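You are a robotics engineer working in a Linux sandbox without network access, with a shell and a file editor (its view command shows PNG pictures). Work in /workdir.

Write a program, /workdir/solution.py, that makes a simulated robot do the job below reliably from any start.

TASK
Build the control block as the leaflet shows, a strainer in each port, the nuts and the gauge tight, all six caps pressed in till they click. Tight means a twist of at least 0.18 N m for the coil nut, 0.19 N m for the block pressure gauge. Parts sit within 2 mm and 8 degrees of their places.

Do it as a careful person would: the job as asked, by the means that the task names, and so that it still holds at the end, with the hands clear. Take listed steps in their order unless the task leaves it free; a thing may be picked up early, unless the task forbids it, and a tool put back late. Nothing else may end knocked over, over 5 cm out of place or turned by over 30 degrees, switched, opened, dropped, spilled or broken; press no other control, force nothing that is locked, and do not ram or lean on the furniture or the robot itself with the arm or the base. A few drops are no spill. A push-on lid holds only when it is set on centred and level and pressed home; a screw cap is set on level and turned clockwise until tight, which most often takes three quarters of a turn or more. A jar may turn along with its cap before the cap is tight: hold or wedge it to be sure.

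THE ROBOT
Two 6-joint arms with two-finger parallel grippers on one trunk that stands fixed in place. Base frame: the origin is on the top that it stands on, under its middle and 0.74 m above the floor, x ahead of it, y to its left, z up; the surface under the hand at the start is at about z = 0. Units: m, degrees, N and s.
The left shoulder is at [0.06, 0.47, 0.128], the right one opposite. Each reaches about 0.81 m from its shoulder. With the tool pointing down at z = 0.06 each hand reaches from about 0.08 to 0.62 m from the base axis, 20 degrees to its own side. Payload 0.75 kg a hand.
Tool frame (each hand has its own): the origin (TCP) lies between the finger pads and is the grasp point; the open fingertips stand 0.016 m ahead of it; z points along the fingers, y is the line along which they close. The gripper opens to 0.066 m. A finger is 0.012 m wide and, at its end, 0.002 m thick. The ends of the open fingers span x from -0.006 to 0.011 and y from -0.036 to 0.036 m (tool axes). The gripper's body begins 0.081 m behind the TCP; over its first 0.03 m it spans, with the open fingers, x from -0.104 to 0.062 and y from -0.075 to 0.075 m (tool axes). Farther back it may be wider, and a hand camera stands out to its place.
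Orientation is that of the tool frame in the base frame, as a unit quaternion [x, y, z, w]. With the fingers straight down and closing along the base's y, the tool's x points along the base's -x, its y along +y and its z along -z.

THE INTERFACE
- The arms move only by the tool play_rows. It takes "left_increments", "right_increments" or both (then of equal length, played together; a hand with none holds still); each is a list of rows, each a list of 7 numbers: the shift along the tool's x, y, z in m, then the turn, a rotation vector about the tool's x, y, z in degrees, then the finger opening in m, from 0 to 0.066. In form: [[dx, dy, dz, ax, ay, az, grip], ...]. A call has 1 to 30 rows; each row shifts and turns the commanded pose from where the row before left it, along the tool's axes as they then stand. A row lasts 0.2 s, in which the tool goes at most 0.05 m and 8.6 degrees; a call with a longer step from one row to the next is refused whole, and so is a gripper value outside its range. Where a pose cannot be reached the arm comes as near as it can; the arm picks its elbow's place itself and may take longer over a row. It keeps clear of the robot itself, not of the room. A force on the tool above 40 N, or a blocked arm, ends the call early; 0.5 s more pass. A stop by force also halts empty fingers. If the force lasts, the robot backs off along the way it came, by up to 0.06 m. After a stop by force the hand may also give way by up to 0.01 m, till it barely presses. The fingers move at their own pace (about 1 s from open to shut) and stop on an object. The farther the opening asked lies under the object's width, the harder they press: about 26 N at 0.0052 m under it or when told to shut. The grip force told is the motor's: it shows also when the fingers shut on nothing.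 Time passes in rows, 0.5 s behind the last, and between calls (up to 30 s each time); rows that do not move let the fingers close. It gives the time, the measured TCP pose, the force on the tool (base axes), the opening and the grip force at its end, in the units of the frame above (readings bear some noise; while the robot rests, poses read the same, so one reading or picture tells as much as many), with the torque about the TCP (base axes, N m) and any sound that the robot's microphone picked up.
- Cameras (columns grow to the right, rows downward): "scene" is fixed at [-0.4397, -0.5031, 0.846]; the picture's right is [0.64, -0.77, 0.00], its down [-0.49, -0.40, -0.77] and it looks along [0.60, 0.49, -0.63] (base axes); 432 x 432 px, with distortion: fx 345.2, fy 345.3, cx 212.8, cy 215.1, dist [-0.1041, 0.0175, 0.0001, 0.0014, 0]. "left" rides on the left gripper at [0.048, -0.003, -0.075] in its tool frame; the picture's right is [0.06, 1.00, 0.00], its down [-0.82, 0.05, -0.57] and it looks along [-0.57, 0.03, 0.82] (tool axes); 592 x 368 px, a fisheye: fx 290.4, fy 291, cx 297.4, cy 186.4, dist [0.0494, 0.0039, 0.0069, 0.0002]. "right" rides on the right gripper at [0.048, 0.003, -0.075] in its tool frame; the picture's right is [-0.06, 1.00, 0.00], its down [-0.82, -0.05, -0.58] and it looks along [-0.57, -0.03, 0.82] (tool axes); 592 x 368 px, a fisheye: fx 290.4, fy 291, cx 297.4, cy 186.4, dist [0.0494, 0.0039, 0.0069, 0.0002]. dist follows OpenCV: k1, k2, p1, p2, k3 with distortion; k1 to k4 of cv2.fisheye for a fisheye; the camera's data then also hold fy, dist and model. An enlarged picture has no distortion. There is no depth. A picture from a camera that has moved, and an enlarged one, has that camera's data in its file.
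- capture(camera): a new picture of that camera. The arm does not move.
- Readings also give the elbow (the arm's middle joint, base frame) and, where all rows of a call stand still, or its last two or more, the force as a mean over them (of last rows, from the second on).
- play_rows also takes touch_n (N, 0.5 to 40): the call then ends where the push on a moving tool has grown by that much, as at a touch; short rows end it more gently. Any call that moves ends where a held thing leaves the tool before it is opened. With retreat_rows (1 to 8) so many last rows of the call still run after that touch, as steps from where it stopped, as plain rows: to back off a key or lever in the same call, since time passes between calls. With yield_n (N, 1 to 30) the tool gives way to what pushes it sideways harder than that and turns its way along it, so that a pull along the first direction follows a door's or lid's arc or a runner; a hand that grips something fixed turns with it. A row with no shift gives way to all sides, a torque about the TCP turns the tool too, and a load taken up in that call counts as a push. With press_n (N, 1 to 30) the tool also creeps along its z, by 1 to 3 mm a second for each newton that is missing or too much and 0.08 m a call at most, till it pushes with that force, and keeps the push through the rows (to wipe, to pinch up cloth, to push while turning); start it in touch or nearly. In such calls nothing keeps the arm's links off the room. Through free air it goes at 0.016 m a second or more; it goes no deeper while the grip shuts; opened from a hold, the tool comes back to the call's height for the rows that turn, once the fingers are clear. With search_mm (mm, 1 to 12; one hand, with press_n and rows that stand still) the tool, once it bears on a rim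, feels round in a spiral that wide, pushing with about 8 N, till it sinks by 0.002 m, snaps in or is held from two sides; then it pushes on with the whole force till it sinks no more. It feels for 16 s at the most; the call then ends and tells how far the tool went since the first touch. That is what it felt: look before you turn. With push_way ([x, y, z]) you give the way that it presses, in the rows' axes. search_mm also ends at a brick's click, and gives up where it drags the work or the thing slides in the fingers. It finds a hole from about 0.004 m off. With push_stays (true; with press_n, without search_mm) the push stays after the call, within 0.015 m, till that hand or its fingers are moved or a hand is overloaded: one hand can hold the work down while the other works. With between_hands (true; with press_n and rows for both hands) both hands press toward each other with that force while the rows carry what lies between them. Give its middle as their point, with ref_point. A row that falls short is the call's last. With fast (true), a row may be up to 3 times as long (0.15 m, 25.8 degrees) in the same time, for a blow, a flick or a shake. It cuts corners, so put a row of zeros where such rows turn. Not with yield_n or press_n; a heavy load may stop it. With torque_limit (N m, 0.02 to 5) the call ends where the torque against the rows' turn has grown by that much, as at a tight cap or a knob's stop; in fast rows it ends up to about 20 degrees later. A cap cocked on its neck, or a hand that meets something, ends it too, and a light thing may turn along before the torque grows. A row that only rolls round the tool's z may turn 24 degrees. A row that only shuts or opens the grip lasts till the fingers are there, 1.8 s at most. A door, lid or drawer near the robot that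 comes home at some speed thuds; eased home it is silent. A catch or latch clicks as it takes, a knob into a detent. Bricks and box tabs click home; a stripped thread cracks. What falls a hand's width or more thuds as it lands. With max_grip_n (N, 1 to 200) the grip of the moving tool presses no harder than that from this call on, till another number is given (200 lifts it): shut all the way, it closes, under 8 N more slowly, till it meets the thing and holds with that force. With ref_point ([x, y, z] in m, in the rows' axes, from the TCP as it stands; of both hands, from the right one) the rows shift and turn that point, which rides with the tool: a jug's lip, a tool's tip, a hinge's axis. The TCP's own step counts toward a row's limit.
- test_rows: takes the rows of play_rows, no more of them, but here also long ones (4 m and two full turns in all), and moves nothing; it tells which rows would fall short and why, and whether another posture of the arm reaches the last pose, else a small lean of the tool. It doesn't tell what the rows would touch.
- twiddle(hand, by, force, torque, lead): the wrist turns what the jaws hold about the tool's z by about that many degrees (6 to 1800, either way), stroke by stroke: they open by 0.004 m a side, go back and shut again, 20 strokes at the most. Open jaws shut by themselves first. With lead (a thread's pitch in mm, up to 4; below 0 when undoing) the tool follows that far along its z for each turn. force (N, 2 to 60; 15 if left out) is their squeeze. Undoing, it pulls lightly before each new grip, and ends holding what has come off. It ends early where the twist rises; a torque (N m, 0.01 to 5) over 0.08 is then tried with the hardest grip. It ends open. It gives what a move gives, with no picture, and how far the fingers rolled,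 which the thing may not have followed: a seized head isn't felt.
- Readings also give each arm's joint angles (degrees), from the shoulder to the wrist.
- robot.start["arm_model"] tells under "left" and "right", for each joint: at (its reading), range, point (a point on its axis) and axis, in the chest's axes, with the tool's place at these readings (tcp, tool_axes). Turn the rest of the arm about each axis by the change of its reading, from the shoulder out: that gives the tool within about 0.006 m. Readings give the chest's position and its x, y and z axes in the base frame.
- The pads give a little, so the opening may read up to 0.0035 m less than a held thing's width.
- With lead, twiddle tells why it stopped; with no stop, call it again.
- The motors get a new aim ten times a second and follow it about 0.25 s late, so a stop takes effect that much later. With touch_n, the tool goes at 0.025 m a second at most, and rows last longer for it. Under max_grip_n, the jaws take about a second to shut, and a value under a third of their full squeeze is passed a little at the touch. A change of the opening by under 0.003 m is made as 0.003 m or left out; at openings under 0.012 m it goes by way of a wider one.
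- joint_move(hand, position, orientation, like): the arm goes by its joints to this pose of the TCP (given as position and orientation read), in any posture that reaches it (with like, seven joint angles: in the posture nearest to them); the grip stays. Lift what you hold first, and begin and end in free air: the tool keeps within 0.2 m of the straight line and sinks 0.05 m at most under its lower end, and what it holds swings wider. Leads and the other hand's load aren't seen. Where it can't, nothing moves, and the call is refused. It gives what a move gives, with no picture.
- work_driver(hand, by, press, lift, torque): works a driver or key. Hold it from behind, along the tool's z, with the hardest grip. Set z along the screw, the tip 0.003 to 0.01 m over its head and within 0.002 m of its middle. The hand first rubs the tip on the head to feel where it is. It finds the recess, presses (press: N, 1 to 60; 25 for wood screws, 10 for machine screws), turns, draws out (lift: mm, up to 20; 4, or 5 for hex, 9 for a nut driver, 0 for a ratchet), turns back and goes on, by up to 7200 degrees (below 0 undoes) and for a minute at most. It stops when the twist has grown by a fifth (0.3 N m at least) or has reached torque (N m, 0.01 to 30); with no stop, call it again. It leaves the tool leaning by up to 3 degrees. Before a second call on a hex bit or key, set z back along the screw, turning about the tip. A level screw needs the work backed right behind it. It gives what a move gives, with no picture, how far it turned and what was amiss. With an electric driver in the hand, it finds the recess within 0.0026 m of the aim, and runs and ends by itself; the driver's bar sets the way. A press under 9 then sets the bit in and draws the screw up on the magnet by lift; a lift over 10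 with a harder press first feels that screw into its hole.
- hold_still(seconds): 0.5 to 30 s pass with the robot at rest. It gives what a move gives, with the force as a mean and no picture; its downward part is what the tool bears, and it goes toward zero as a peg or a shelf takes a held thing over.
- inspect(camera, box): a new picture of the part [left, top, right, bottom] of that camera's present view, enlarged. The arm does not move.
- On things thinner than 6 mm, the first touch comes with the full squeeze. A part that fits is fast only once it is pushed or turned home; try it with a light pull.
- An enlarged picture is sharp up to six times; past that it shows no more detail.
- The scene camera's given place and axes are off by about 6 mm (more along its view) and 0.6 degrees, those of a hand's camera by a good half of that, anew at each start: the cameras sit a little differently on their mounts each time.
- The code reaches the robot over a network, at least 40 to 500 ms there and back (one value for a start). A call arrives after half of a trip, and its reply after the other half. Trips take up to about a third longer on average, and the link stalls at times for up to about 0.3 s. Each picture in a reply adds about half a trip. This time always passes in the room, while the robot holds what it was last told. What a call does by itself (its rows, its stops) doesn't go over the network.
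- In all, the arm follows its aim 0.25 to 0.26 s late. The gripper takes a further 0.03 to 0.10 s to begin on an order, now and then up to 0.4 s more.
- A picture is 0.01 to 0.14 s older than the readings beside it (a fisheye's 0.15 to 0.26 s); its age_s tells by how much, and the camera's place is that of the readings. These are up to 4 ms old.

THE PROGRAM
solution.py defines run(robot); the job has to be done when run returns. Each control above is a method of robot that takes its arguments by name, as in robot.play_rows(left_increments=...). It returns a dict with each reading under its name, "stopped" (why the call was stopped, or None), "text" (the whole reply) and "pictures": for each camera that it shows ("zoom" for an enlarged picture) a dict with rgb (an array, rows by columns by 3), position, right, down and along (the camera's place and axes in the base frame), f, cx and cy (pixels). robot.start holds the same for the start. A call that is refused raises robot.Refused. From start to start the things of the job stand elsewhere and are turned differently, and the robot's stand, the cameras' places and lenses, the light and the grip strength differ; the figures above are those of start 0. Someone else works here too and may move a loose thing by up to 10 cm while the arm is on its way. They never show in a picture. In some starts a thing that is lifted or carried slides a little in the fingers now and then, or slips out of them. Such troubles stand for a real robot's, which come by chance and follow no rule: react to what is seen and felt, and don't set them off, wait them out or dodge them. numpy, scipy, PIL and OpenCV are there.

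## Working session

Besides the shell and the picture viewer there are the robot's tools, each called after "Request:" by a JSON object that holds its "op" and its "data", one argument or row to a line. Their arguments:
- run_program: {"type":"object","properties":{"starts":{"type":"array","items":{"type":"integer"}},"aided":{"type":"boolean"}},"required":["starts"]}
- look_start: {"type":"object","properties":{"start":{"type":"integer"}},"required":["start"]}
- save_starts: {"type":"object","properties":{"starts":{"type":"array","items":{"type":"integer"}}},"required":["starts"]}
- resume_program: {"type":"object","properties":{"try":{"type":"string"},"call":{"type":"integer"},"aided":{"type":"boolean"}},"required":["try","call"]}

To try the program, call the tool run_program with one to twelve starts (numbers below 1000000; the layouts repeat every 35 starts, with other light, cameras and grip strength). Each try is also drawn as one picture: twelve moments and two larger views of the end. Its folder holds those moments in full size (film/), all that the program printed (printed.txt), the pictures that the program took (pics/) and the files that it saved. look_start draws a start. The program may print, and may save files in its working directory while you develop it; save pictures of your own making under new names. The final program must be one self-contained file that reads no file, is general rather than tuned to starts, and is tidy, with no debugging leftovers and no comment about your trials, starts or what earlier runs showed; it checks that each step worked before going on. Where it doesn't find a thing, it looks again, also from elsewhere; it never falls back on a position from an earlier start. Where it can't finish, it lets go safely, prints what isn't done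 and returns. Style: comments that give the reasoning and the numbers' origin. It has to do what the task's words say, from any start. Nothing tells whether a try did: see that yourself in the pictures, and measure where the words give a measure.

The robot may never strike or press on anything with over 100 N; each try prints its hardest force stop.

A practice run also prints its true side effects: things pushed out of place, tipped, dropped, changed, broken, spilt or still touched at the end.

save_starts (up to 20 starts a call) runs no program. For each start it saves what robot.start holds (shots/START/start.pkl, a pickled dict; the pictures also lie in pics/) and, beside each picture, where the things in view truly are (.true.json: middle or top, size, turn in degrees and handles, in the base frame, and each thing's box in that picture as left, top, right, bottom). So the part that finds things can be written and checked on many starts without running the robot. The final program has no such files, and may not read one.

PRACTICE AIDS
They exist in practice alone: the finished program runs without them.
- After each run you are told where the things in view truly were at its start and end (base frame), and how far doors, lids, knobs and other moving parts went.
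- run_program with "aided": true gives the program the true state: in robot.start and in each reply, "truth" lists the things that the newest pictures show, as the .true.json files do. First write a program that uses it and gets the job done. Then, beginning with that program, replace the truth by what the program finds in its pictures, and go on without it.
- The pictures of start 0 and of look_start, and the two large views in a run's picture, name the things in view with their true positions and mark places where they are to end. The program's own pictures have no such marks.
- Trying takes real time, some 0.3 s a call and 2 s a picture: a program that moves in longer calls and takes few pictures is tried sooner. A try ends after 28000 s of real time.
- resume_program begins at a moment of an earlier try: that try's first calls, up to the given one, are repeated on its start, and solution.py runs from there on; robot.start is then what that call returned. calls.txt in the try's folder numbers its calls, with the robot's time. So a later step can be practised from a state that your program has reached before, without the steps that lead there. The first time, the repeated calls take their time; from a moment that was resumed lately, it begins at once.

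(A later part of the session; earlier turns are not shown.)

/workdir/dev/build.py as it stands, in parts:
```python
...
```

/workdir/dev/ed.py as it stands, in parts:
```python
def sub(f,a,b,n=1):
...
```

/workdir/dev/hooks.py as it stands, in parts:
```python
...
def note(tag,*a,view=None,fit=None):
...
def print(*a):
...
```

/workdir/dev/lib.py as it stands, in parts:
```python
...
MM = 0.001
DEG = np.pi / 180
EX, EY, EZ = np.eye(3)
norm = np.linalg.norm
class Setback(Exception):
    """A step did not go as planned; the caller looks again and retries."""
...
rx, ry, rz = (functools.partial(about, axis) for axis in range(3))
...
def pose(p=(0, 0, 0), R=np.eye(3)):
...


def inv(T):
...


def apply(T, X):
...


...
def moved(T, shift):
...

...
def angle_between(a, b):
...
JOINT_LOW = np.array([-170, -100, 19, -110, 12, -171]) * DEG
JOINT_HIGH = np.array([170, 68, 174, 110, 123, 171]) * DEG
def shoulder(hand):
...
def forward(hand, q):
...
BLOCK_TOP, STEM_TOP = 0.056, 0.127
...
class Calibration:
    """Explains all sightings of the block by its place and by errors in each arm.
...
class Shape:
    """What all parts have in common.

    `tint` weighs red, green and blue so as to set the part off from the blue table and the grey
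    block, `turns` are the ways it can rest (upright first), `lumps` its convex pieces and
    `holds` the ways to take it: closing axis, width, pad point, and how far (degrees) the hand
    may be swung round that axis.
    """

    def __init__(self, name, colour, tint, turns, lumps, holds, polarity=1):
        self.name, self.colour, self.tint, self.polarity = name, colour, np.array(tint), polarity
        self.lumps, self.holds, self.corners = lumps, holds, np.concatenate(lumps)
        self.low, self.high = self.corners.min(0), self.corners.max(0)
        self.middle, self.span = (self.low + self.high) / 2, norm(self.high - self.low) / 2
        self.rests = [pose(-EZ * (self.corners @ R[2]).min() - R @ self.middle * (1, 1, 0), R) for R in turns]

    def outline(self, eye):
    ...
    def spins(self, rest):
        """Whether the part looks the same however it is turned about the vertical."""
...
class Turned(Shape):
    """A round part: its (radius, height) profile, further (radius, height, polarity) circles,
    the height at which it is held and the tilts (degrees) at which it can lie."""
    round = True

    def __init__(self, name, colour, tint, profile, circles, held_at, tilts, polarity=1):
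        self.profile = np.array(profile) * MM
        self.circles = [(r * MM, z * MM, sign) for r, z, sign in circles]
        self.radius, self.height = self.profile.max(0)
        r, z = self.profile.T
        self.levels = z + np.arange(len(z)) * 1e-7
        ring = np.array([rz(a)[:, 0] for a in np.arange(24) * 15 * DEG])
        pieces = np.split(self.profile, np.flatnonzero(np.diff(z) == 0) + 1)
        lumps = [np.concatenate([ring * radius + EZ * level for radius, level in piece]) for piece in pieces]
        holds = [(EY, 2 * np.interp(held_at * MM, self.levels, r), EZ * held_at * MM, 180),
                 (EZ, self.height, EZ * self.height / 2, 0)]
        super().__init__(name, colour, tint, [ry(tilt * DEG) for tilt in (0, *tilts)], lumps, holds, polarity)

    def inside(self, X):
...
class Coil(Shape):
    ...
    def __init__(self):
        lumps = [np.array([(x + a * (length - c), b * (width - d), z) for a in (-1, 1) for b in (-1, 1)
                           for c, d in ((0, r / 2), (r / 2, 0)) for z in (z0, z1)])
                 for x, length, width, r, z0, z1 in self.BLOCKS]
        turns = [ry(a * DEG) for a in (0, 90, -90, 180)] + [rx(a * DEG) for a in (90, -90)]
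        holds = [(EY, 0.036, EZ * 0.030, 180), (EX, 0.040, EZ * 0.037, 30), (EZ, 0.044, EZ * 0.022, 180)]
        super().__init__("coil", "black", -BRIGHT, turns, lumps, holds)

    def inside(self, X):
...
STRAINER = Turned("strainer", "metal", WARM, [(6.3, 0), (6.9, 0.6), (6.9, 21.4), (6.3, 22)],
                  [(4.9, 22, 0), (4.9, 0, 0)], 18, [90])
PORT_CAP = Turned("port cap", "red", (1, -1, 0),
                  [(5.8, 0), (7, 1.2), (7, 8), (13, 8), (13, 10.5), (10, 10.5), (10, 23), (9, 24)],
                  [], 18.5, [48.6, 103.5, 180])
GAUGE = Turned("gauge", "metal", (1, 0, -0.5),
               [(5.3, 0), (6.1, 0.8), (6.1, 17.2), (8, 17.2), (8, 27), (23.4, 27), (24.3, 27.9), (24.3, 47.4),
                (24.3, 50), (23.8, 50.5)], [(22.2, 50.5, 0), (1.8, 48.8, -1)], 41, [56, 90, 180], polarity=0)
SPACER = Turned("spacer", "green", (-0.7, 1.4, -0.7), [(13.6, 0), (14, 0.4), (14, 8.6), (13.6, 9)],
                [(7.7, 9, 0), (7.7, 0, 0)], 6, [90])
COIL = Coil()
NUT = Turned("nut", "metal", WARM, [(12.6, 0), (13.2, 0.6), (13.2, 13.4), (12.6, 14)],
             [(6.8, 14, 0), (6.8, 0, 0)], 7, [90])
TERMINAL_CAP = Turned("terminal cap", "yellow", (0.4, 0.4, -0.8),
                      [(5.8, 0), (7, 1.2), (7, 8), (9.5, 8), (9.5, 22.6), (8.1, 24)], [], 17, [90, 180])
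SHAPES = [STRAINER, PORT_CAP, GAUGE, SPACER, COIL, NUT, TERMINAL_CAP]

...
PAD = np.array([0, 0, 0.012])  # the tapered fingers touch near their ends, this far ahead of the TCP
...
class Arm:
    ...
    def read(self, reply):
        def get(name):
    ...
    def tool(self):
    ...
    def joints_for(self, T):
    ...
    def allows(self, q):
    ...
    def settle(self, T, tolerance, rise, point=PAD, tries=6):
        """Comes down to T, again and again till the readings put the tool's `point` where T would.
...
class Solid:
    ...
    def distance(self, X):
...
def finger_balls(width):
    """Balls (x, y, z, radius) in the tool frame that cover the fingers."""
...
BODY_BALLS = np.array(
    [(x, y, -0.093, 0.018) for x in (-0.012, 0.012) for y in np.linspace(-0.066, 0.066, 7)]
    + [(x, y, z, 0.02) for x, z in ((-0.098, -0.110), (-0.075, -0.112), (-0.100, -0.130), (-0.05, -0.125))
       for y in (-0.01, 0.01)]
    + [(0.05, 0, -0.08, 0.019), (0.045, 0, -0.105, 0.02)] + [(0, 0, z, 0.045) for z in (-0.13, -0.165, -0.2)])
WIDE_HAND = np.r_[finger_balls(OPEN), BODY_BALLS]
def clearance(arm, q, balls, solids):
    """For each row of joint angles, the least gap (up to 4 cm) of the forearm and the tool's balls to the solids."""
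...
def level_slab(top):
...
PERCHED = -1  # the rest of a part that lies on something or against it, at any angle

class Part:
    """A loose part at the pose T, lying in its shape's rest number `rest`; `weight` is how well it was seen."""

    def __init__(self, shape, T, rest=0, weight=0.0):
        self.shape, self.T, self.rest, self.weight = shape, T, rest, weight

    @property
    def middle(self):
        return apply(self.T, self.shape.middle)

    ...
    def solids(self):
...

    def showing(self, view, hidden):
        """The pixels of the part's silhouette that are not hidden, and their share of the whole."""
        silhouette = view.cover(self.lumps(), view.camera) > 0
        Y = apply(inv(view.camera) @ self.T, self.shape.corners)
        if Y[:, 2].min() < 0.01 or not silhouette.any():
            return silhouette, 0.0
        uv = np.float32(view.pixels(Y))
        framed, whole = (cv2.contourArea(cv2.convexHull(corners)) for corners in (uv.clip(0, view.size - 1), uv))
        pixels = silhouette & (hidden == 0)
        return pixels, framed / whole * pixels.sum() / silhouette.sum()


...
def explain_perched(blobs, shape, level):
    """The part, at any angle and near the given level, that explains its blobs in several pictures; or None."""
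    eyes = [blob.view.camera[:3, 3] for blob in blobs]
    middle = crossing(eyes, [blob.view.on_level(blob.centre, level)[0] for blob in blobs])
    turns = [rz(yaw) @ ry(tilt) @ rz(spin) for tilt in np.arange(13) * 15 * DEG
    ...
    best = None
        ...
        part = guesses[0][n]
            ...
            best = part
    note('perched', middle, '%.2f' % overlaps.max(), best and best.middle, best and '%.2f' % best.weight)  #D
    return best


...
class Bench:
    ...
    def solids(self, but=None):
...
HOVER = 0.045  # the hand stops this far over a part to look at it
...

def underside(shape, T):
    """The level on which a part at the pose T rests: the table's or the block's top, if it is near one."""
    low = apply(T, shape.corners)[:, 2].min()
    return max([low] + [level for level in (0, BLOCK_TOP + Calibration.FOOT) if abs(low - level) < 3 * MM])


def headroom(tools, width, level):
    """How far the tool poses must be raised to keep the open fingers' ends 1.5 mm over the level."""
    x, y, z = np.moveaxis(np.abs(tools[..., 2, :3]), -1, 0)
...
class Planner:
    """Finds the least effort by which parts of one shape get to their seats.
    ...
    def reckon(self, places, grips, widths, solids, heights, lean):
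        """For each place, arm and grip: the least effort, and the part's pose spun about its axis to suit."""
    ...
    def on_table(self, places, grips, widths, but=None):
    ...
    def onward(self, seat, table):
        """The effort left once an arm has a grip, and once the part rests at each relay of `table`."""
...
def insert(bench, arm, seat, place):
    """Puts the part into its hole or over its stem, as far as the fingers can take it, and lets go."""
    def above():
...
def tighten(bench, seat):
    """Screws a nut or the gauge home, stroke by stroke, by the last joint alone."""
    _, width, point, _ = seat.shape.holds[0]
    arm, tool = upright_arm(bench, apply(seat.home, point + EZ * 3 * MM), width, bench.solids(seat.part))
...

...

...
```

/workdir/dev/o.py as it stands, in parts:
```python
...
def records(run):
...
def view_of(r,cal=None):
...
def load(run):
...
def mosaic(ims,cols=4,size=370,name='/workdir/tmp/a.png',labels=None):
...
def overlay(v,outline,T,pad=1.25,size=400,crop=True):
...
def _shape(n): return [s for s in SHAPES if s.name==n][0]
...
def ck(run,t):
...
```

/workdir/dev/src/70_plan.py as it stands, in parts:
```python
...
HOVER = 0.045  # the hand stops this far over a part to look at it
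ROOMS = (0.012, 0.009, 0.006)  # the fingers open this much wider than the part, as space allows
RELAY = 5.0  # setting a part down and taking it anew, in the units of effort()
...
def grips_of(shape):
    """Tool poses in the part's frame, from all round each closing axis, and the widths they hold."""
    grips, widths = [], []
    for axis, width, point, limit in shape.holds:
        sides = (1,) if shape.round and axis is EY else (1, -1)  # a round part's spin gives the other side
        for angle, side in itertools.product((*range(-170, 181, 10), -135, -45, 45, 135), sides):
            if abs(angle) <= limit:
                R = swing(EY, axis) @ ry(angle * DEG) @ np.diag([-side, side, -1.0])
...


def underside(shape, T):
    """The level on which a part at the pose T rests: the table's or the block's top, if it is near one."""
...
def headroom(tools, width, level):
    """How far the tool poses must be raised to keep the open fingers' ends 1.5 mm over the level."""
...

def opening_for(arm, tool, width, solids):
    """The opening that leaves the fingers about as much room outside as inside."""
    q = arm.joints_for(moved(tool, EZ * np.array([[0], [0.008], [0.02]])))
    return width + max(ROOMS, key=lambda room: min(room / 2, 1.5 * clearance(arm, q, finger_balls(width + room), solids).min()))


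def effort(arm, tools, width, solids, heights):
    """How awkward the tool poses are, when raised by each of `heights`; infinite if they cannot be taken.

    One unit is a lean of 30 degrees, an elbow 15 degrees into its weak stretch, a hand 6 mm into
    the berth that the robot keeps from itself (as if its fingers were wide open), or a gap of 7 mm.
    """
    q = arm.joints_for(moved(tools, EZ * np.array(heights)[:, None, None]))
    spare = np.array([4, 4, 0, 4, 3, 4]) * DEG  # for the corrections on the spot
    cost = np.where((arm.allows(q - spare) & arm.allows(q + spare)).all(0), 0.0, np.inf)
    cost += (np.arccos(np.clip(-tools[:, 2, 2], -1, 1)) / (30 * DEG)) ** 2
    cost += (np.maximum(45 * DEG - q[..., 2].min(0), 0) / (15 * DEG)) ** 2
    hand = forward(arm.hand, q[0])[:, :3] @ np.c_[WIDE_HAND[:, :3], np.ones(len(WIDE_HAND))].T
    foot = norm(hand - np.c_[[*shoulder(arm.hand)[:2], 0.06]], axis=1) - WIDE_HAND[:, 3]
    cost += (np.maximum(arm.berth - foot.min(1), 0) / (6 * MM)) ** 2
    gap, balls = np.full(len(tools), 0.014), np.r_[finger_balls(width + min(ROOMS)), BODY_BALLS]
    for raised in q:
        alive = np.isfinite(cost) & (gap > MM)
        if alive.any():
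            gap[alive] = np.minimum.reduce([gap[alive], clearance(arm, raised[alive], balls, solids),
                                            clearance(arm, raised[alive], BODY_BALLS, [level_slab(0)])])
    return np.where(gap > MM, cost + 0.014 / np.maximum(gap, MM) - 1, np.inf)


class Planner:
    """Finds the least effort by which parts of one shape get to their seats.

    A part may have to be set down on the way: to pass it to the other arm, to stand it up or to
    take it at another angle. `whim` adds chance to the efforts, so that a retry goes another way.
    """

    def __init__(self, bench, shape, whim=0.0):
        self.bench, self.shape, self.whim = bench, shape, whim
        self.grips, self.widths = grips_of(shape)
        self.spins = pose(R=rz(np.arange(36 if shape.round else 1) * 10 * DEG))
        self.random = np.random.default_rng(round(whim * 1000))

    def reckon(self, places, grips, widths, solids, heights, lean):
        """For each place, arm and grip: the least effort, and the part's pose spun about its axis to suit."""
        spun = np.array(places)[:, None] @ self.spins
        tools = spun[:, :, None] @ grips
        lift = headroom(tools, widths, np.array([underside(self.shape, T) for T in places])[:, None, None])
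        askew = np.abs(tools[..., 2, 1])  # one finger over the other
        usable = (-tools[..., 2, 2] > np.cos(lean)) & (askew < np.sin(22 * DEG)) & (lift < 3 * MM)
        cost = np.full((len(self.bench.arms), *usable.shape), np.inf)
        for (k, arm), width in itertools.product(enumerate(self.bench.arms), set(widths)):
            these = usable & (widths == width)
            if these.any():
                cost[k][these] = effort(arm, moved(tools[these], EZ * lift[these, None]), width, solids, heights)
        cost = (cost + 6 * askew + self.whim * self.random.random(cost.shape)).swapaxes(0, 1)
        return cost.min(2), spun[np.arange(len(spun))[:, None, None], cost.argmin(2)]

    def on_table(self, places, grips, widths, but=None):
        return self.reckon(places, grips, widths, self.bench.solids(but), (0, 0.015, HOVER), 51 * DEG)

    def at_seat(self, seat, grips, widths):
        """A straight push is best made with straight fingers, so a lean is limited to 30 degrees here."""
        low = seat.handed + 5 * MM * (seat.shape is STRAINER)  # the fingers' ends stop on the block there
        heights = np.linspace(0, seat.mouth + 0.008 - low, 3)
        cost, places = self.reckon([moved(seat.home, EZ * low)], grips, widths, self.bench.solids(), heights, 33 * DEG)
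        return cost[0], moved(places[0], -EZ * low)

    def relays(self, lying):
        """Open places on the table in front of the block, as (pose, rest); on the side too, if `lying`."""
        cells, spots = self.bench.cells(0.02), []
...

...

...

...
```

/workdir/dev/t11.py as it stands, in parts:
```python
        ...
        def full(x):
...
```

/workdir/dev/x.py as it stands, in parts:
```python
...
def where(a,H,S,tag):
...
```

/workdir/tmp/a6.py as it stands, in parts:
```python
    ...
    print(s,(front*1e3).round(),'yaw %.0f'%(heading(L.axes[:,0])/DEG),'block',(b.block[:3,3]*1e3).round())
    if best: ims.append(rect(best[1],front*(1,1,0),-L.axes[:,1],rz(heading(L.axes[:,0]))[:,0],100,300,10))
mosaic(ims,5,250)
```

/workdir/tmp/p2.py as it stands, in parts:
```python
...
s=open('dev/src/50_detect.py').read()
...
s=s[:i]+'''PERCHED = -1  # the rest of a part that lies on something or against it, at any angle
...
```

```bash
cd /workdir; cat > dev/t30.py <<'E'
from o import *
run=sys.argv[1]; idx=list(map(int,sys.argv[2:]))
R=records(run); F={}
with open(f'/workdir/runs/{run}/fits.pkl','rb') as f:
    while True:
        try: i,tag,name,T=pickle.load(f); F[i]=(tag,name,T)
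        except Exception: break
ims=[]
for i in idx:
    v=view_of(R[i]); 
    if i in F: ims.append(overlay(v,lib._shape(F[i][1]).outline if hasattr(lib,'_shape') else [s for s in SHAPES if s.name==F[i][1]][0].outline,F[i][2],crop=False,size=592))
    else: ims.append(v.raw)
    print(i,R[i]['hand'],R[i]['by'],R[i]['pic'].get('age_s'),'%.0f'%R[i]['time'])
mosaic(ims,cols=min(4,len(ims)),size=380,labels=idx)
E
cd dev; python3 build.py; python3 t30.py 026_start11 98 99 100 101
```

```text
98 right insert 0.202 722
99 right view_of 0.179 852
100 right view_of 0.193 878
101 right view_of 0.191 907
```

View /workdir/tmp/a.png

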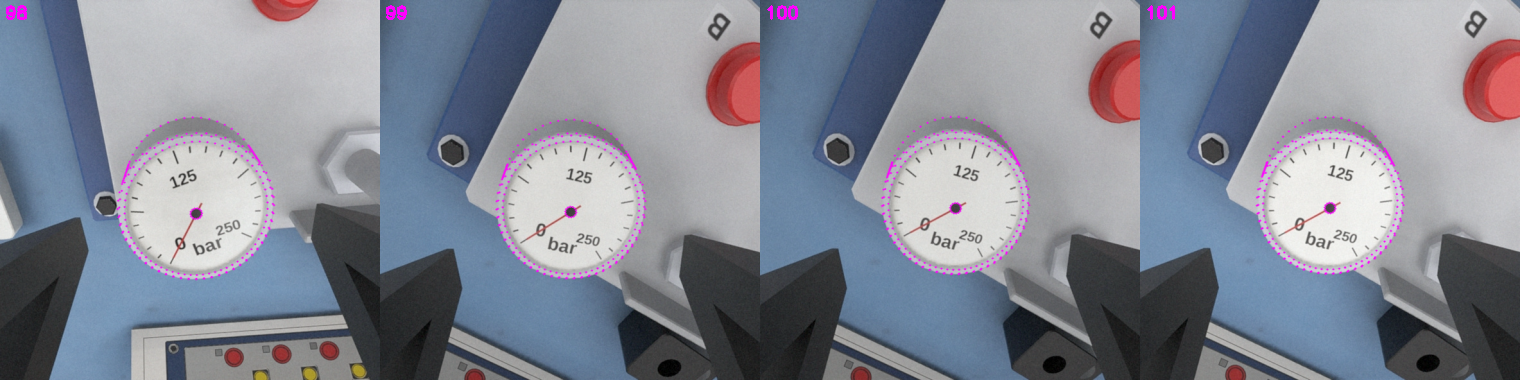

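```bash
cd /workdir/dev; cat > t31.py <<'E'
from o import *
import re
cases=[]
for s in (3,8,9,10,11,12,13,14,15,16):
    run=f'026_start{s}'
    for t,name in re.findall(r'^ *(\d+) PRINT SKIP ([a-z ]+): no grip',open(f'/workdir/runs/{run}/log.txt').read(),re.M): cases.append((run,int(t),name))
ims=[];lab=[];out=[]
for run,t,name in cases:
    job=ck(run,t+.6); b=job.bench; shape=[s for s in SHAPES if s.name==name][0]
    parts=[p for p in b.loose if p.shape is shape]; parts=[p for p in parts if p.rest==PERCHED] or parts
    R=[r for r in records(run) if r['time']<t+1][-14:]
    for p in parts[:1]:
        best=None
        for r in R:
            v=view_of(r); px,sh=p.showing(v,v.hidden); sc=sh*px.sum()**.3
            if best is None or sc>best[0]: best=sc,v
        v=best[1]; im=overlay(v,shape.outline,inv(v.camera)@p.T,pad=3.2,size=300); ims.append(im); lab.append('%d: %s'%(len(lab),run[9:]))
        print(len(lab)-1,run,t,name,len(parts),'rest',p.rest,'block xyz',np.round(apply(inv(b.block),p.middle)*1e3),'axis',np.round(p.T[:3,2],2))
    out.append((run,t,name))
pickle.dump(out,open('/workdir/tmp/nogrip.pkl','wb'))
mosaic(ims,cols=5,size=300,labels=lab)
E
python3 t31.py
```

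```text
0 026_start3 2218 coil 1 rest -1 block xyz [180.  20.  16.] axis [-0.8   0.6  -0.05]
1 026_start3 3545 terminal cap 1 rest -1 block xyz [-8. 11. 66.] axis [-0.02  0.03 -1.  ]
2 026_start8 1082 spacer 1 rest -1 block xyz [ 2.  4. 60.] axis [-0.03  0.01 -1.  ]
3 026_start8 3264 terminal cap 1 rest 1 block xyz [  -8. -368.    9.] axis [ 0.9   0.44 -0.  ]
4 026_start9 301 strainer 1 rest -1 block xyz [ 38. -63.  70.] axis [-0.01  0.01 -1.  ]
5 026_start9 459 port cap 1 rest 3 block xyz [-141.   86.   11.] axis [-0. -0. -1.]
6 026_start9 1257 coil 1 rest 4 block xyz [-224.  309.   16.] axis [ 0.06 -1.   -0.  ]
7 026_start10 858 spacer 1 rest -1 block xyz [ 9. -7. 59.] axis [ 0.02 -0.01 -1.  ]
8 026_start11 2143 coil 1 rest 3 block xyz [ 92. -13.  21.] axis [-0. -0. -1.]
9 026_start12 366 strainer 1 rest 1 block xyz [  45. -172.    6.] axis [ 0.96 -0.28 -0.  ]
10 026_start13 278 strainer 1 rest -1 block xyz [22. 70. 64.] axis [ 1.   -0.01 -0.  ]
11 026_start13 1564 coil 1 rest -1 block xyz [ 10.  26. 110.] axis [ 0.25 -0.8  -0.55]
12 026_start14 1587 coil 1 rest 3 block xyz [105.  31.  21.] axis [ 0.  0. -1.]
13 026_start14 2018 nut 1 rest -1 block xyz [-267.  335.   15.] axis [-0.42 -0.91 -0.01]
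14 026_start15 4477 spacer 1 rest -1 block xyz [ 4. 63. 57.] axis [-0.01  0.    1.  ]
```

View /workdir/tmp/a.png

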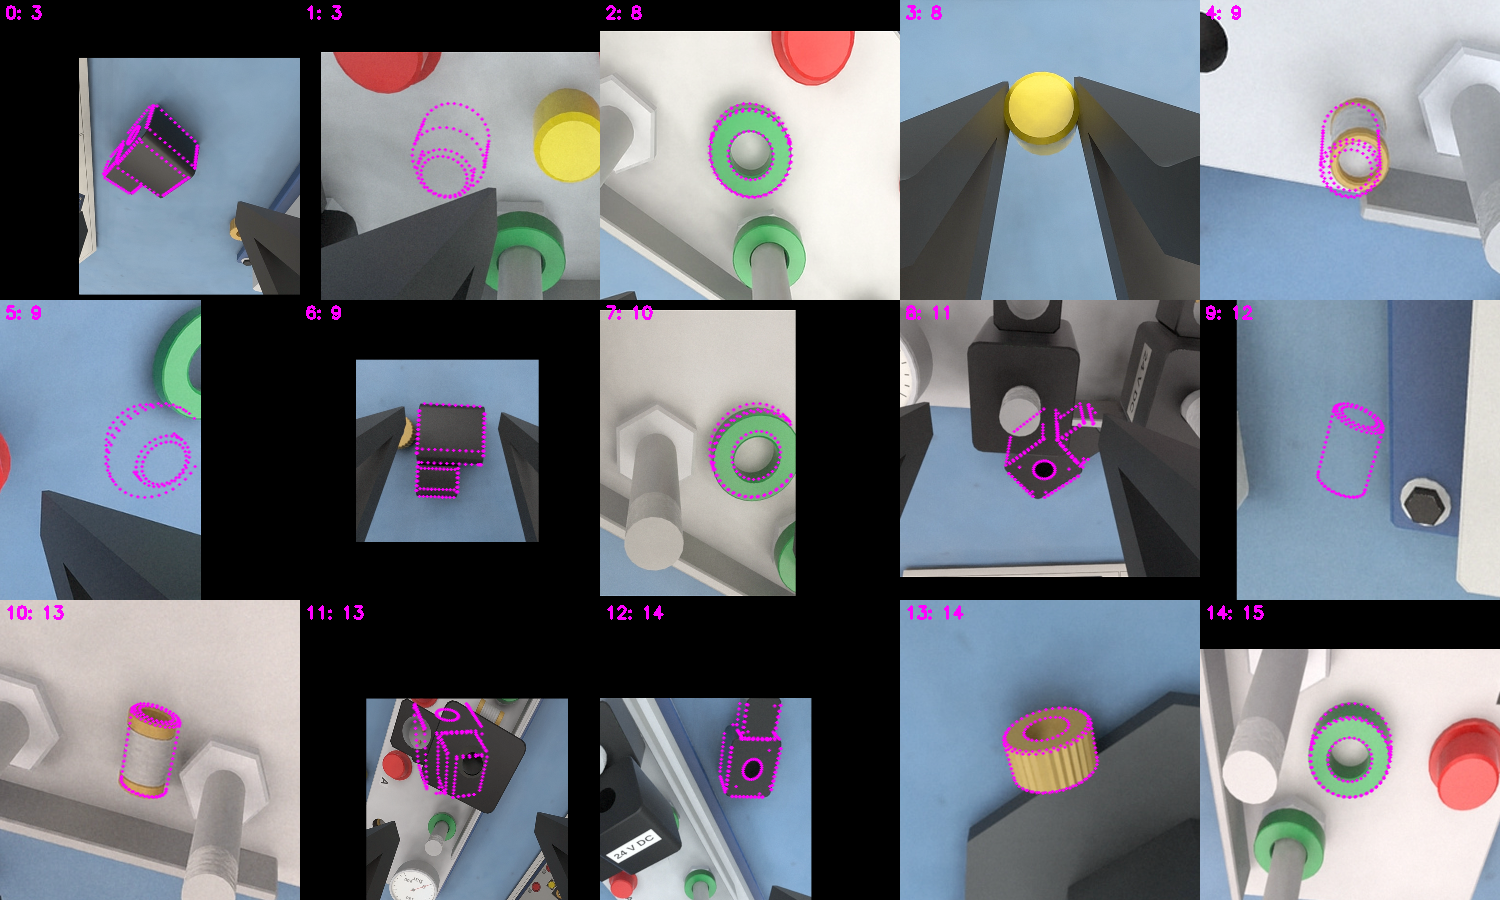

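```bash
cd /workdir/dev; cat > t32.py <<'E'
from o import *
from multiprocessing import Pool
cases=pickle.load(open('/workdir/tmp/nogrip.pkl','rb'))
def one(n):
    run,t,name=cases[n]
    job=ck(run,t+.6); b=job.bench; shape=[s for s in SHAPES if s.name==name][0]
    parts=[p for p in b.loose if p.shape is shape]; parts=[p for p in parts if p.rest==PERCHED] or parts
    P=Planner(b,shape); p=parts[0]; seats=[s for s in job.seats[shape] if not s.part]
    cost=P.on_table([p.T],P.grips,P.widths,p)[0][0]
    relays=P.relays(True); table=P.on_table([T for T,_ in relays],P.grips,P.widths)[0]
    left=P.onward(seats[0],table)[0]
    free=P.reckon([p.T],P.grips,P.widths,[],(0,0.015,HOVER),51*DEG)[0][0]
    low=P.reckon([p.T],P.grips,P.widths,b.solids(p),(0,0.015),51*DEG)[0][0]
    return '%2d %s %-12s picks %3d (min %.1f) no solids %3d  no hover %3d | onward %3d | total %.1f  low %.1f'%(n,run[9:],name,np.isfinite(cost).sum(),cost.min(),np.isfinite(free).sum(),np.isfinite(low).sum(),np.isfinite(left).sum(),(cost+left).min(), apply(p.T,shape.corners)[:,2].min()*1e3)
if __name__=='__main__':
    print('\n'.join(Pool(8).map(one,range(len(cases)))))
E
nproc; time OMP_NUM_THREADS=1 python3 t32.py
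```

```text
2
 0 3 coil         picks   0 (min inf) no solids  24  no hover   0 | onward 320 | total inf  low -2.3
 1 3 terminal cap picks   0 (min inf) no solids   9  no hover   0 | onward  68 | total inf  low 54.1
 2 8 spacer       picks   0 (min inf) no solids   0  no hover   0 | onward  68 | total inf  low 55.8
 3 8 terminal cap picks   0 (min inf) no solids  14  no hover   0 | onward  68 | total inf  low -0.0
 4 9 strainer     picks   0 (min inf) no solids   3  no hover   0 | onward  68 | total inf  low 59.5
 5 9 port cap     picks  10 (min 0.8) no solids  10  no hover  10 | onward  74 | total inf  low -0.7
 6 9 coil         picks   0 (min inf) no solids  24  no hover   0 | onward 320 | total inf  low -0.9
 7 10 spacer       picks   0 (min inf) no solids   0  no hover   0 | onward  68 | total inf  low 54.9
 8 11 coil         picks   0 (min inf) no solids   4  no hover   0 | onward 320 | total inf  low 0.0
 9 12 strainer     picks   0 (min inf) no solids  37  no hover   0 | onward  68 | total inf  low 0.0
10 13 strainer     picks   0 (min inf) no solids  42  no hover   0 | onward  68 | total inf  low 57.7
11 13 coil         picks   0 (min inf) no solids  15  no hover   0 | onward   0 | total inf  low 69.6
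12 14 coil         picks   1 (min 6.6) no solids  22  no hover   1 | onward 320 | total inf  low -0.0
13 14 nut          picks   0 (min inf) no solids  24  no hover   0 | onward  68 | total inf  low 3.0
14 15 spacer       picks   0 (min inf) no solids  21  no hover   0 | onward  68 | total inf  low 53.4
real	0m13.743s
user	0m25.087s
sys	0m1.371s
```

```bash
cd /workdir; cp -r dev/src dev/src_v3
cat > /tmp/e.py <<'E'
import sys; sys.path.insert(0,'dev')
from ed import sub
sub('25','''    `holds` the ways to take it: closing axis, width, pad point, and how far (degrees) the hand
    may be swung round that axis.
    """
''','''    `holds` the ways to take it: closing axis, width, pad point, and the least and the most
    degrees by which the hand is swung round that axis, from above.
    """
    reversible = False
''')
sub('25','''    the height at which it is held and the tilts (degrees) at which it can lie."""
    round = True

    def __init__(self, name, colour, tint, profile, circles, held_at, tilts, polarity=1):''','''    the holds across it (height, least and most swing) and the tilts (degrees) at which it can lie."""
    round = True

    def __init__(self, name, colour, tint, profile, circles, across, tilts, polarity=1):''')
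sub('25','''        holds = [(EY, 2 * np.interp(held_at * MM, self.levels, r), EZ * held_at * MM, 180),
                 (EZ, self.height, EZ * self.height / 2, 0)]
''','''        holds = [(EY, 2 * np.interp(level * MM, self.levels, r), EZ * level * MM, *swings) for level, *swings in across]
        holds.append((EZ, self.height, EZ * self.height / 2, 0, 0))
        self.reversible, self.flip = np.allclose(r, r[::-1]), pose(EZ * self.height, rx(np.pi))
''')
sub('25','''        holds = [(EY, 0.036, EZ * 0.030, 180), (EX, 0.040, EZ * 0.037, 30), (EZ, 0.044, EZ * 0.022, 180)]''',
'''        holds = [(EY, 0.036, EZ * 0.030, 0, 135), (EY, 0.036, EZ * 0.014, 90, 180), (EX, 0.040, EZ * 0.037, 0, 30),
                 (EZ, 0.044, EZ * 0.022, 0, 180)]''')
sub('25','[(4.9, 22, 0), (4.9, 0, 0)], 18, [90])','[(4.9, 22, 0), (4.9, 0, 0)], [(18, 0, 90), (11, 80, 90)], [90])')
sub('25','[], 18.5, [48.6, 103.5, 180])','[], [(18.5, 0, 70), (3.5, 120, 180)], [48.6, 103.5, 180])')
sub('25','(1.8, 48.8, -1)], 41, [56, 90, 180], polarity=0)','(1.8, 48.8, -1)], [(41, 0, 180)], [56, 90, 180],\n               polarity=0)')
sub('25','[(7.7, 9, 0), (7.7, 0, 0)], 6, [90])','[(7.7, 9, 0), (7.7, 0, 0)], [(6, 0, 90)], [90])')
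sub('25','[(6.8, 14, 0), (6.8, 0, 0)], 7, [90])','[(6.8, 14, 0), (6.8, 0, 0)], [(7, 0, 90)], [90])')
sub('25','(8.1, 24)], [], 17, [90, 180])','(8.1, 24)],\n                      [], [(17, 0, 135), (13, 135, 180)], [90, 180])')
sub('80','_, width, point, _ = seat.shape.holds[0]','width, point = seat.shape.holds[0][1:3]')
E
python3 /tmp/e.py; cat dev/ed.py; cat dev/t14.py | head -50
```

```text
def sub(f,a,b,n=1):
    import glob
    f=f if '/' in f else glob.glob('/workdir/dev/src/%s*'%f)[0]
    s=open(f).read(); assert s.count(a)==n,(f,a[:60],s.count(a)); open(f,'w').write(s.replace(a,b))
# offline: run the planner through a whole job on the saved benches
from o import *
def seats_of(b):
    B=b.block; out=[]
    def S(shape,pts,home,mouth,handed=0): out.append([Seat(shape,B@pose((*p[:2],home*MM)),(mouth-home)*MM,handed*MM) for i,p in enumerate(pts)])
    S(STRAINER,PORTS,25,56,18); S(PORT_CAP,PORTS,48,56); S(GAUGE,[GAUGE_HOLE],46,56,6); S(SPACER,STEMS,65,127); S(COIL,STEMS,74,127); S(NUT,STEMS,118,127,5)
    S(TERMINAL_CAP,[s+COIL.SOCKET for s in STEMS],94,102)
    return out
def simulate(b,verbose=True):
    log=[]
    for seats in seats_of(b):
        shape=seats[0].shape
        while (todo:=[s for s in seats if not s.done]):
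            parts=[p for p in b.loose if p.shape is shape]; P=Planner(b,shape)
            try: seat,arm,part,grip,w=P.choose_pick(parts,todo)
            except Setback as e:
                log.append('FAIL %s %s'%(shape.name,[p.middle.round(3)[:2] for p in parts]))
                for s in todo: s.done=True; b.fitted.append(Part(shape,s.home))
                b.loose=[p for p in b.loose if p.shape is not shape]; continue
            tool=part.T@grip; tool=moved(tool,EZ*headroom(tool,w)); e=effort(arm,tool[None],w,b.solids(part),(0,.015,HOVER))[0]
            b.loose.remove(part); arm.load=Part(shape,inv(tool)@part.T,part.rest); arm.width=w-1.4*MM
            T,rest=P.choose_release(arm,seat); t2=T@inv(arm.load.T)
            lean=lambda t:np.arccos(min(1,-t[2,2]))/DEG
            if rest is None:
                e2=P.at_seat(seat,inv(arm.load.T)[None],np.array([w]))[0][b.arms.index(arm),0]
                seat.done=True; b.fitted.append(Part(shape,T)); log.append('%s%s%s %.0f°%.0f/%.0f'%(shape.name[0:2],seats.index(seat),arm.hand[0].upper(),lean(t2),e,e2))
            else: b.loose.append(Part(shape,T,rest,1)); log.append('%s~%s%d %.0f°%.0f w%.0f'%(shape.name[0:2],arm.hand[0].upper(),rest,lean(tool),e,w*1e3))
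            arm.load=None
            if len(log)>60: return log
    return log
if __name__=='__main__':
  for s in map(int,sys.argv[1:]):
    b=pickle.load(open(f'/workdir/tmp/bench{s}.pkl','rb')); b.loose=[p for p in b.loose if p.weight>.3]; t0=time.time(); log=simulate(b)
    print(s,'%.0fs'%(time.time()-t0),len(log),' | '.join(log))
```

```bash
cd /workdir; cat > /tmp/e.py <<'E'
import sys; sys.path.insert(0,'dev')
from ed import sub
sub('70','ROOMS = (0.012, 0.009, 0.006)','ROOMS = (0.012, 0.009, 0.006, 0.004)')
sub('70','for axis, width, point, limit in shape.holds:','for axis, width, point, least, most in shape.holds:')
sub('70','if abs(angle) <= limit:','if least <= abs(angle) <= most:')
s=open('dev/src/70_plan.py').read()
a=s.index('def opening_for'); b=s.index('class Planner')
s=s[:a]+'''def opening_for(arm, tool, width, solids):
    """The opening that leaves the fingers about as much room outside as inside."""
    q = arm.joints_for(moved(tool, EZ * np.array([[0], [0.008], [0.02]])))
    solids = standing_over(apply(tool, PAD)[2] - 4 * MM, solids)
    gaps = [min(room / 2, 1.5 * clearance(arm, q, finger_balls(width + room), solids).min()) for room in ROOMS]
    return width + ROOMS[np.argmax(gaps)]


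def standing_over(level, solids):
    """The solids that the fingers can meet while they stay over that level."""
    return [solid for solid in solids if solid.high[2] > level + MM]


def strain(value, easy, most):
    """No effort up to `easy`. Beyond it, more than two relays, so that only a part in a fix is taken so."""
    share = (value - easy) / (most - easy)
    return np.where(share > 1, np.inf, 2 * RELAY * (share > 0) * (1 + share))


def effort(arm, tools, width, solids, heights, level=0.0):
    """How awkward the tool poses are, when raised by each of `heights`; infinite if they cannot be taken.

    One unit is a lean of 30 degrees, an elbow 15 degrees into its weak stretch, a hand 6 mm into
    the berth that the robot keeps from itself (as if its fingers were wide open), or a gap of 7 mm.
    """
    q = arm.joints_for(moved(tools, EZ * np.array(heights)[:, None, None]))
    spare = np.minimum(q - JOINT_LOW + np.eye(6)[2] * 4 * DEG, JOINT_HIGH - q).min((0, 2))  # for corrections on the spot
    cost = np.where(arm.allows(q).all(0), strain(-spare, -3.5 * DEG, -1.5 * DEG), np.inf)
    cost += (np.arccos(np.clip(-tools[:, 2, 2], -1, 1)) / (30 * DEG)) ** 2
    cost += (np.maximum(45 * DEG - q[..., 2].min(0), 0) / (15 * DEG)) ** 2
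    hand = forward(arm.hand, q[0])[:, :3] @ np.c_[WIDE_HAND[:, :3], np.ones(len(WIDE_HAND))].T
    foot = norm(hand - np.c_[[*shoulder(arm.hand)[:2], 0.06]], axis=1) - WIDE_HAND[:, 3]
    cost += (np.maximum(arm.berth - foot.min(1), 0) / (6 * MM)) ** 2
    gap = np.full(len(tools), 0.014)
    for raised, (balls, near) in itertools.product(q, ((BODY_BALLS, solids + [level_slab(0)]),
                                                       (finger_balls(width + 6 * MM), standing_over(level, solids)))):
        alive = np.isfinite(cost) & (gap > -MM)
        if alive.any():
            gap[alive] = np.minimum(gap[alive], clearance(arm, raised[alive], balls, near))
    return cost + 0.014 / np.maximum(gap, MM) - 1 + strain(-gap, -MM, MM)  # the fingers can open 1 mm less a side


'''+s[b:]
a=s.index('    def reckon'); b=s.index('    def at_seat')
s=s[:a]+'''    def reckon(self, places, grips, widths, solids, heights, lean, level):
        """For each place, arm and grip: the least effort, and the part's pose spun about its axis to suit."""
        spun = np.array(places)[:, None] @ self.spins
        tools = spun[:, :, None] @ grips
        lift = headroom(tools, widths, level)
        askew = np.abs(tools[..., 2, 1])  # one finger over the other
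        pain = (strain(np.arccos(np.clip(-tools[..., 2, 2], -1, 1)), lean, 1.3 * lean) + strain(lift, 3 * MM, 5 * MM)
                + strain(askew, np.sin(22 * DEG), np.sin(35 * DEG)) + 6 * askew)
        cost = np.full((len(self.bench.arms), *pain.shape), np.inf)
        for (k, arm), width in itertools.product(enumerate(self.bench.arms), set(widths)):
            these = (pain < (RELAY if len(places) > 2 else np.inf)) & (widths == width)
            if these.any():
                cost[k][these] = effort(arm, moved(tools[these], EZ * lift[these, None]), width, solids, heights, level)
        cost = (cost + pain + self.whim * self.random.random(cost.shape)).swapaxes(0, 1)
        return cost.min(2), spun[np.arange(len(spun))[:, None, None], cost.argmin(2)]

    def resting(self, places, grips, widths, but=None):
        level = underside(self.shape, places[0])
        return self.reckon(places, grips, widths, self.solids(but), (0, 0.015, HOVER), 51 * DEG, level)

    def solids(self, but=None):
        return self.bench.solids(but)

'''+s[b:]
open('dev/src/70_plan.py','w').write(s)
E
python3 /tmp/e.py; sed -n '/^class Planner/,$p' dev/src/70_plan.py | sed -n '38,200p' | head -5
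```

```text
        """A straight push is best made with straight fingers, so a lean is limited to 30 degrees here."""
        low = seat.handed + 5 * MM * (seat.shape is STRAINER)  # the fingers' ends stop on the block there
        heights = np.linspace(0, seat.mouth + 0.008 - low, 3)
        cost, places = self.reckon([moved(seat.home, EZ * low)], grips, widths, self.bench.solids(), heights, 33 * DEG)
        return cost[0], moved(places[0], -EZ * low)
```

```bash
cd /workdir; cat > /tmp/e.py <<'E'
import sys; sys.path.insert(0,'dev')
from ed import sub
s=open('dev/src/70_plan.py').read()
a=s.index('class Planner')
s=s[:a]+'''class Planner:
    """Finds the least effort by which parts of one shape get to their seats.

    A part may have to be set down on the way: to pass it to the other arm, to stand it up or to
    take it at another angle. `whim` adds chance to the efforts, so that a retry goes another way.
    """

    def __init__(self, bench, shape, whim=0.0):
        self.bench, self.shape, self.whim = bench, shape, whim
        self.grips, self.widths = grips_of(shape)
        self.spins = pose(R=rz(np.arange(36 if shape.round else 1) * 10 * DEG))
        self.random = np.random.default_rng(round(whim * 1000))

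    def reckon(self, places, grips, widths, solids, heights, lean, level=0.0, bearable=np.inf):
        """For each place, arm and grip: the least effort, and the part's pose spun about its axis to suit."""
        spun = np.array(places)[:, None] @ self.spins
        tools = spun[:, :, None] @ grips
        lift = headroom(tools, widths, level)
        askew = np.abs(tools[..., 2, 1])  # one finger over the other
        pain = (strain(np.arccos(np.clip(-tools[..., 2, 2], -1, 1)), lean, 1.3 * lean) + strain(lift, 3 * MM, 5 * MM)
                + strain(askew, np.sin(22 * DEG), np.sin(35 * DEG)) + 6 * askew)
        cost = np.full((len(self.bench.arms), *pain.shape), np.inf)
        for (k, arm), width in itertools.product(enumerate(self.bench.arms), set(widths)):
            these = (pain < bearable) & (widths == width)
            if these.any():
                cost[k][these] = effort(arm, moved(tools[these], EZ * lift[these, None]), width, solids, heights, level)
        cost = (cost + pain + self.whim * self.random.random(cost.shape)).swapaxes(0, 1)
        return cost.min(2), spun[np.arange(len(spun))[:, None, None], cost.argmin(2)]

    def at_rest(self, places, grips, widths, but=None, bearable=np.inf):
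        return self.reckon(places, grips, widths, self.bench.solids(but), (0, 0.015, HOVER), 51 * DEG,
                           underside(self.shape, places[0]), bearable)

    def at_seat(self, seat, grips, widths, but=None):
        """A straight push is best made with straight fingers, so a lean is limited to about 30 degrees here."""
        low = seat.handed + 5 * MM * (seat.shape is STRAINER)  # the fingers' ends stop on the block there
        heights = np.linspace(0, seat.mouth + 0.008 - low, 3)
        cost, places = self.reckon([moved(seat.home, EZ * low)], grips, widths, self.bench.solids(but), heights, 33 * DEG)
        return cost[0], moved(places[0], -EZ * low)

    def relays(self, lying):
        """Open places on the table in front of the block, as (pose, rest); in all rests, if `lying`."""
        cells, spots = self.bench.cells(0.02), []
        room = np.min([solid.distance(cells + EZ * 0.01) for solid in self.bench.solids()], 0) - self.shape.span
        appeal = np.minimum(room, 0.04) - 0.12 * norm((cells - (0.19, 0, 0)) * (2, 1, 0), axis=1)
        appeal[room < 0.01] = -np.inf
        while len(spots) < 7 and np.isfinite(appeal.max()):
            spots.append(cells[appeal.argmax()])
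            appeal[norm(cells - spots[-1], axis=1) < 0.07] = -np.inf
        return [(pose(spot, rz(yaw)) @ resting, rest) for rest, resting in enumerate(self.shape.rests)
                if rest == 0 or lying for spot in spots[:4 if rest else None]
                for yaw in np.arange(1 if self.shape.spins(rest) else 8) * 45 * DEG]

    def regrips(self, relays):
        """The effort of each arm and grip at each relay."""
        return self.at_rest([T for T, _ in relays], self.grips, self.widths, bearable=RELAY)[0]

    def onward(self, seat, regrips, but=None):
        """The effort left once an arm has a grip, and once the part rests at each relay."""
        left = self.at_seat(seat, self.grips, self.widths, but)[0]
        for _ in range(4):
            resting = RELAY + (regrips + left).min((1, 2))
            left = np.minimum(left, (regrips + resting[:, None, None]).min(0))
        return left, resting

    def choose_pick(self, parts, seats):
        """The easiest job out of the best sharing of the parts among the seats.

        Returns seat, arm, part, grip and width, or None if no grip will do.
        """
        regrips = self.regrips(self.relays(any(part.rest for part in parts)))
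        ends = [np.eye(4), self.shape.flip] if self.shape.reversible else [np.eye(4)]
        picks = [self.at_rest(part.T @ ends, self.grips, self.widths, part) for part in parts]
        onward = [self.onward(seat, regrips, parts[0])[0] for seat in seats]
        total = np.array([[cost + left for left in onward] for cost, _ in picks])
        least = np.minimum(total.min((2, 3, 4)), 1000)
        p, s = min(zip(*linear_sum_assignment(least)), key=least.__getitem__)
        if least[p, s] < 1000:
            end, k, g = np.unravel_index(total[p, s].argmin(), total[p, s].shape)
            parts[p].T = picks[p][1][end, k, g]
            self.least = least[p, s]  #D
            return seats[s], self.bench.arms[k], parts[p], self.grips[g], self.widths[g]

    def choose_release(self, arm, seat):
        """Where the part goes as it truly lies in the hand: its pose, and its rest if that is not the seat."""
        k, grip, width = self.bench.arms.index(arm), inv(arm.load.T), np.array([arm.width + 1.4 * MM])
        direct, place = self.at_seat(seat, grip[None], width)
        if direct[k, 0] > RELAY:
            relays = self.relays(arm.load.rest or self.whim)
            cost, spun = self.at_rest([T for T, _ in relays], grip[None], width)
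            cost = cost[:, k, 0] + self.onward(seat, self.regrips(relays))[1]
            if cost.min() < direct[k, 0]:
                return spun[cost.argmin(), k, 0], relays[cost.argmin()][1]
        if np.isinf(direct[k, 0]):
            raise Setback(f"no place for the {self.shape.name} as it lies in the hand")
        return place[k, 0], None
'''
open('dev/src/70_plan.py','w').write(s)
E
python3 /tmp/e.py; cd dev; python3 build.py; cat > t32.py <<'E'
from o import *
from multiprocessing import Pool
cases=pickle.load(open('/workdir/tmp/nogrip.pkl','rb'))
def one(n):
    run,t,name=cases[n]
    job=ck(run,t+.6); b=job.bench; shape=[s for s in SHAPES if s.name==name][0]
    parts=[p for p in b.loose if p.shape is shape]; parts=[p for p in parts if p.rest==PERCHED] or parts
    P=Planner(b,shape); p=parts[0]; seats=[s for s in job.seats[shape] if not s.part]; t0=time.time()
    r=P.choose_pick(parts,seats)
    if r is None: return '%2d %s %-12s none'%(n,run[9:],name)
    seat,arm,part,grip,w=r; tool=part.T@grip
    return '%2d %s %-12s %.1f %s lean %.0f askew %.0f w%.0f lift %.1f  %.1fs'%(n,run[9:],name,P.least,arm.hand,angle_between(tool[:3,2],-EZ)/DEG,np.arcsin(abs(tool[2,1]))/DEG,w*1e3,headroom(tool,w,underside(shape,part.T))*1e3,time.time()-t0)
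if __name__=='__main__':
    print('\n'.join(Pool(2).map(one,range(len(cases)))))
E
OMP_NUM_THREADS=1 python3 t32.py
```

```text
 0 3 coil         none
 1 3 terminal cap 52.3 left lean 30 askew 2 w19 lift 0.0  2.0s
 2 8 spacer       4.1 left lean 10 askew 2 w28 lift 1.6  0.9s
 3 8 terminal cap 52.5 right lean 22 askew 20 w19 lift 2.7  1.4s
 4 9 strainer     6.7 right lean 30 askew 1 w14 lift 0.0  1.0s
 5 9 port cap     18.4 right lean 40 askew 0 w14 lift 0.0  1.6s
 6 9 coil         50.0 left lean 40 askew 0 w44 lift 0.0  1.4s
 7 10 spacer       4.3 right lean 9 askew 1 w28 lift 2.2  1.2s
 8 11 coil         48.3 left lean 0 askew 0 w36 lift 0.0  1.5s
 9 12 strainer     43.5 right lean 20 askew 0 w22 lift 0.4  1.1s
10 13 strainer     31.7 left lean 41 askew 10 w14 lift 3.8  1.1s
11 13 coil         21.0 left lean 21 askew 21 w36 lift 0.0  1.1s
12 14 coil         25.5 left lean 40 askew 0 w36 lift 0.0  1.4s
13 14 nut          63.3 left lean 38 askew 24 w26 lift 2.8  1.3s
14 15 spacer       none
```

```bash
cd /workdir; cat > /tmp/e.py <<'E'
import sys; sys.path.insert(0,'dev')
from ed import sub
sub('70','''def underside(shape, T):
    """The level on which a part at the pose T rests: the table's or the block's top, if it is near one."""
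    low = apply(T, shape.corners)[:, 2].min()
    return max([low] + [level for level in (0, BLOCK_TOP + Calibration.FOOT) if abs(low - level) < 3 * MM])


''','')
sub('50','''class Part:
''','''def underside(shape, T):
    """The level on which a part at the pose T rests: the table's or the block's top, if it is near one."""
    low = apply(T, shape.corners)[:, 2].min()
    return next((level for level in (0, BLOCK_TOP + Calibration.FOOT) if -6 * MM < low - level < 2.5 * MM), low)


class Part:
''')
sub('50','''    def showing(self, view, hidden):''','''    def settle(self, eye):
        """Slides the part along the line of sight, where it is least well placed, onto the level under it."""
        ray = eye - self.middle
        self.T = moved(self.T, ray / ray[2] * (underside(self.shape, self.T) - apply(self.T, self.shape.corners)[:, 2].min()))

    def showing(self, view, hidden):''')
sub('50','''    note('perched',''','''    if best:
        best.settle(np.mean(eyes, 0))
    note('perched',''')
E
python3 /tmp/e.py; cd dev; python3 build.py; cat > t33.py <<'E'
from o import *
from multiprocessing import Pool
import re
def sample(n):
    rng=np.random.default_rng(n); s=rng.choice([0,1,3,4,5,6,7]); run=f'023_start{s}'
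    shape=[STRAINER,PORT_CAP,SPACER,COIL,NUT,TERMINAL_CAP][n%6]
    ts=[float(t) for t in re.findall(r'^ *(\d+) PICK %s'%shape.name,open(f'/workdir/runs/{run}/log.txt').read(),re.M)]
    job=ck(run,rng.choice(ts)+.6); b=job.bench
    for a in b.arms: a.berth=.126
    old=[p for p in b.loose if p.shape is shape]; b.loose.remove(old[0]); top=n//6%2
    solids=b.solids()
    while True:
        rest=rng.integers(len(shape.rests)); xy=rng.uniform((-.05,-.13),(.05,.13)) if top else rng.uniform((-.14,-.23),(.15,.23))
        T=pose(apply(b.block,(*xy,0))*(1,1,0)+EZ*top*.0567,rz(rng.uniform(0,7)))@shape.rests[rest]
        X=np.concatenate([np.linspace(apply(T,shape.middle),apply(T,shape.corners),4).reshape(-1,3)]); X[:,2]+=5e-4
        if min(s.distance(X).min() for s in solids)>0: break
    p=Part(shape,T,PERCHED if top else rest); b.loose.append(p)
    return job,b,p,top,rest
def one(n):
    job,b,p,top,rest=sample(n); P=Planner(b,p.shape); seats=[s for s in job.seats[p.shape] if not s.part]
    r=P.choose_pick([p],seats)
    c=P.at_rest(p.T@([np.eye(4),p.shape.flip] if p.shape.reversible else [np.eye(4)]),P.grips,P.widths,p)[0].min()
    return p.shape.name,top,rest,(P.least if r else np.inf),c,np.round(apply(inv(b.block),p.middle)*1e3)
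if __name__=='__main__':
    R=Pool(2).map(one,range(240)); pickle.dump(R,open('/workdir/tmp/syn.pkl','wb'))
    for name in [s.name for s in SHAPES if s is not GAUGE]:
        print('%-13s'%name,*['top%d easy %2d tight %2d strained %2d none %2d (onward %d) |'%(top,*np.histogram([min(r[4],999) for r in R if r[:2]==(name,top)],[0,10,22,998,1000])[0],sum(np.isinf(r[3]) and np.isfinite(r[4]) for r in R if r[:2]==(name,top))) for top in (0,1)])
E
time OMP_NUM_THREADS=1 python3 t33.py
```

```text
strainer      top0 easy 20 tight  0 strained  0 none  0 (onward 0) | top1 easy 19 tight  0 strained  1 none  0 (onward 0) |
port cap      top0 easy 20 tight  0 strained  0 none  0 (onward 0) | top1 easy 20 tight  0 strained  0 none  0 (onward 0) |
spacer        top0 easy 20 tight  0 strained  0 none  0 (onward 0) | top1 easy 19 tight  0 strained  1 none  0 (onward 0) |
coil          top0 easy 19 tight  0 strained  0 none  1 (onward 0) | top1 easy 18 tight  0 strained  1 none  1 (onward 0) |
nut           top0 easy 20 tight  0 strained  0 none  0 (onward 0) | top1 easy 11 tight  0 strained  2 none  7 (onward 0) |
terminal cap  top0 easy 20 tight  0 strained  0 none  0 (onward 0) | top1 easy 12 tight  0 strained  2 none  6 (onward 0) |
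real	2m46.953s
user	5m19.214s
sys	0m4.910s
```

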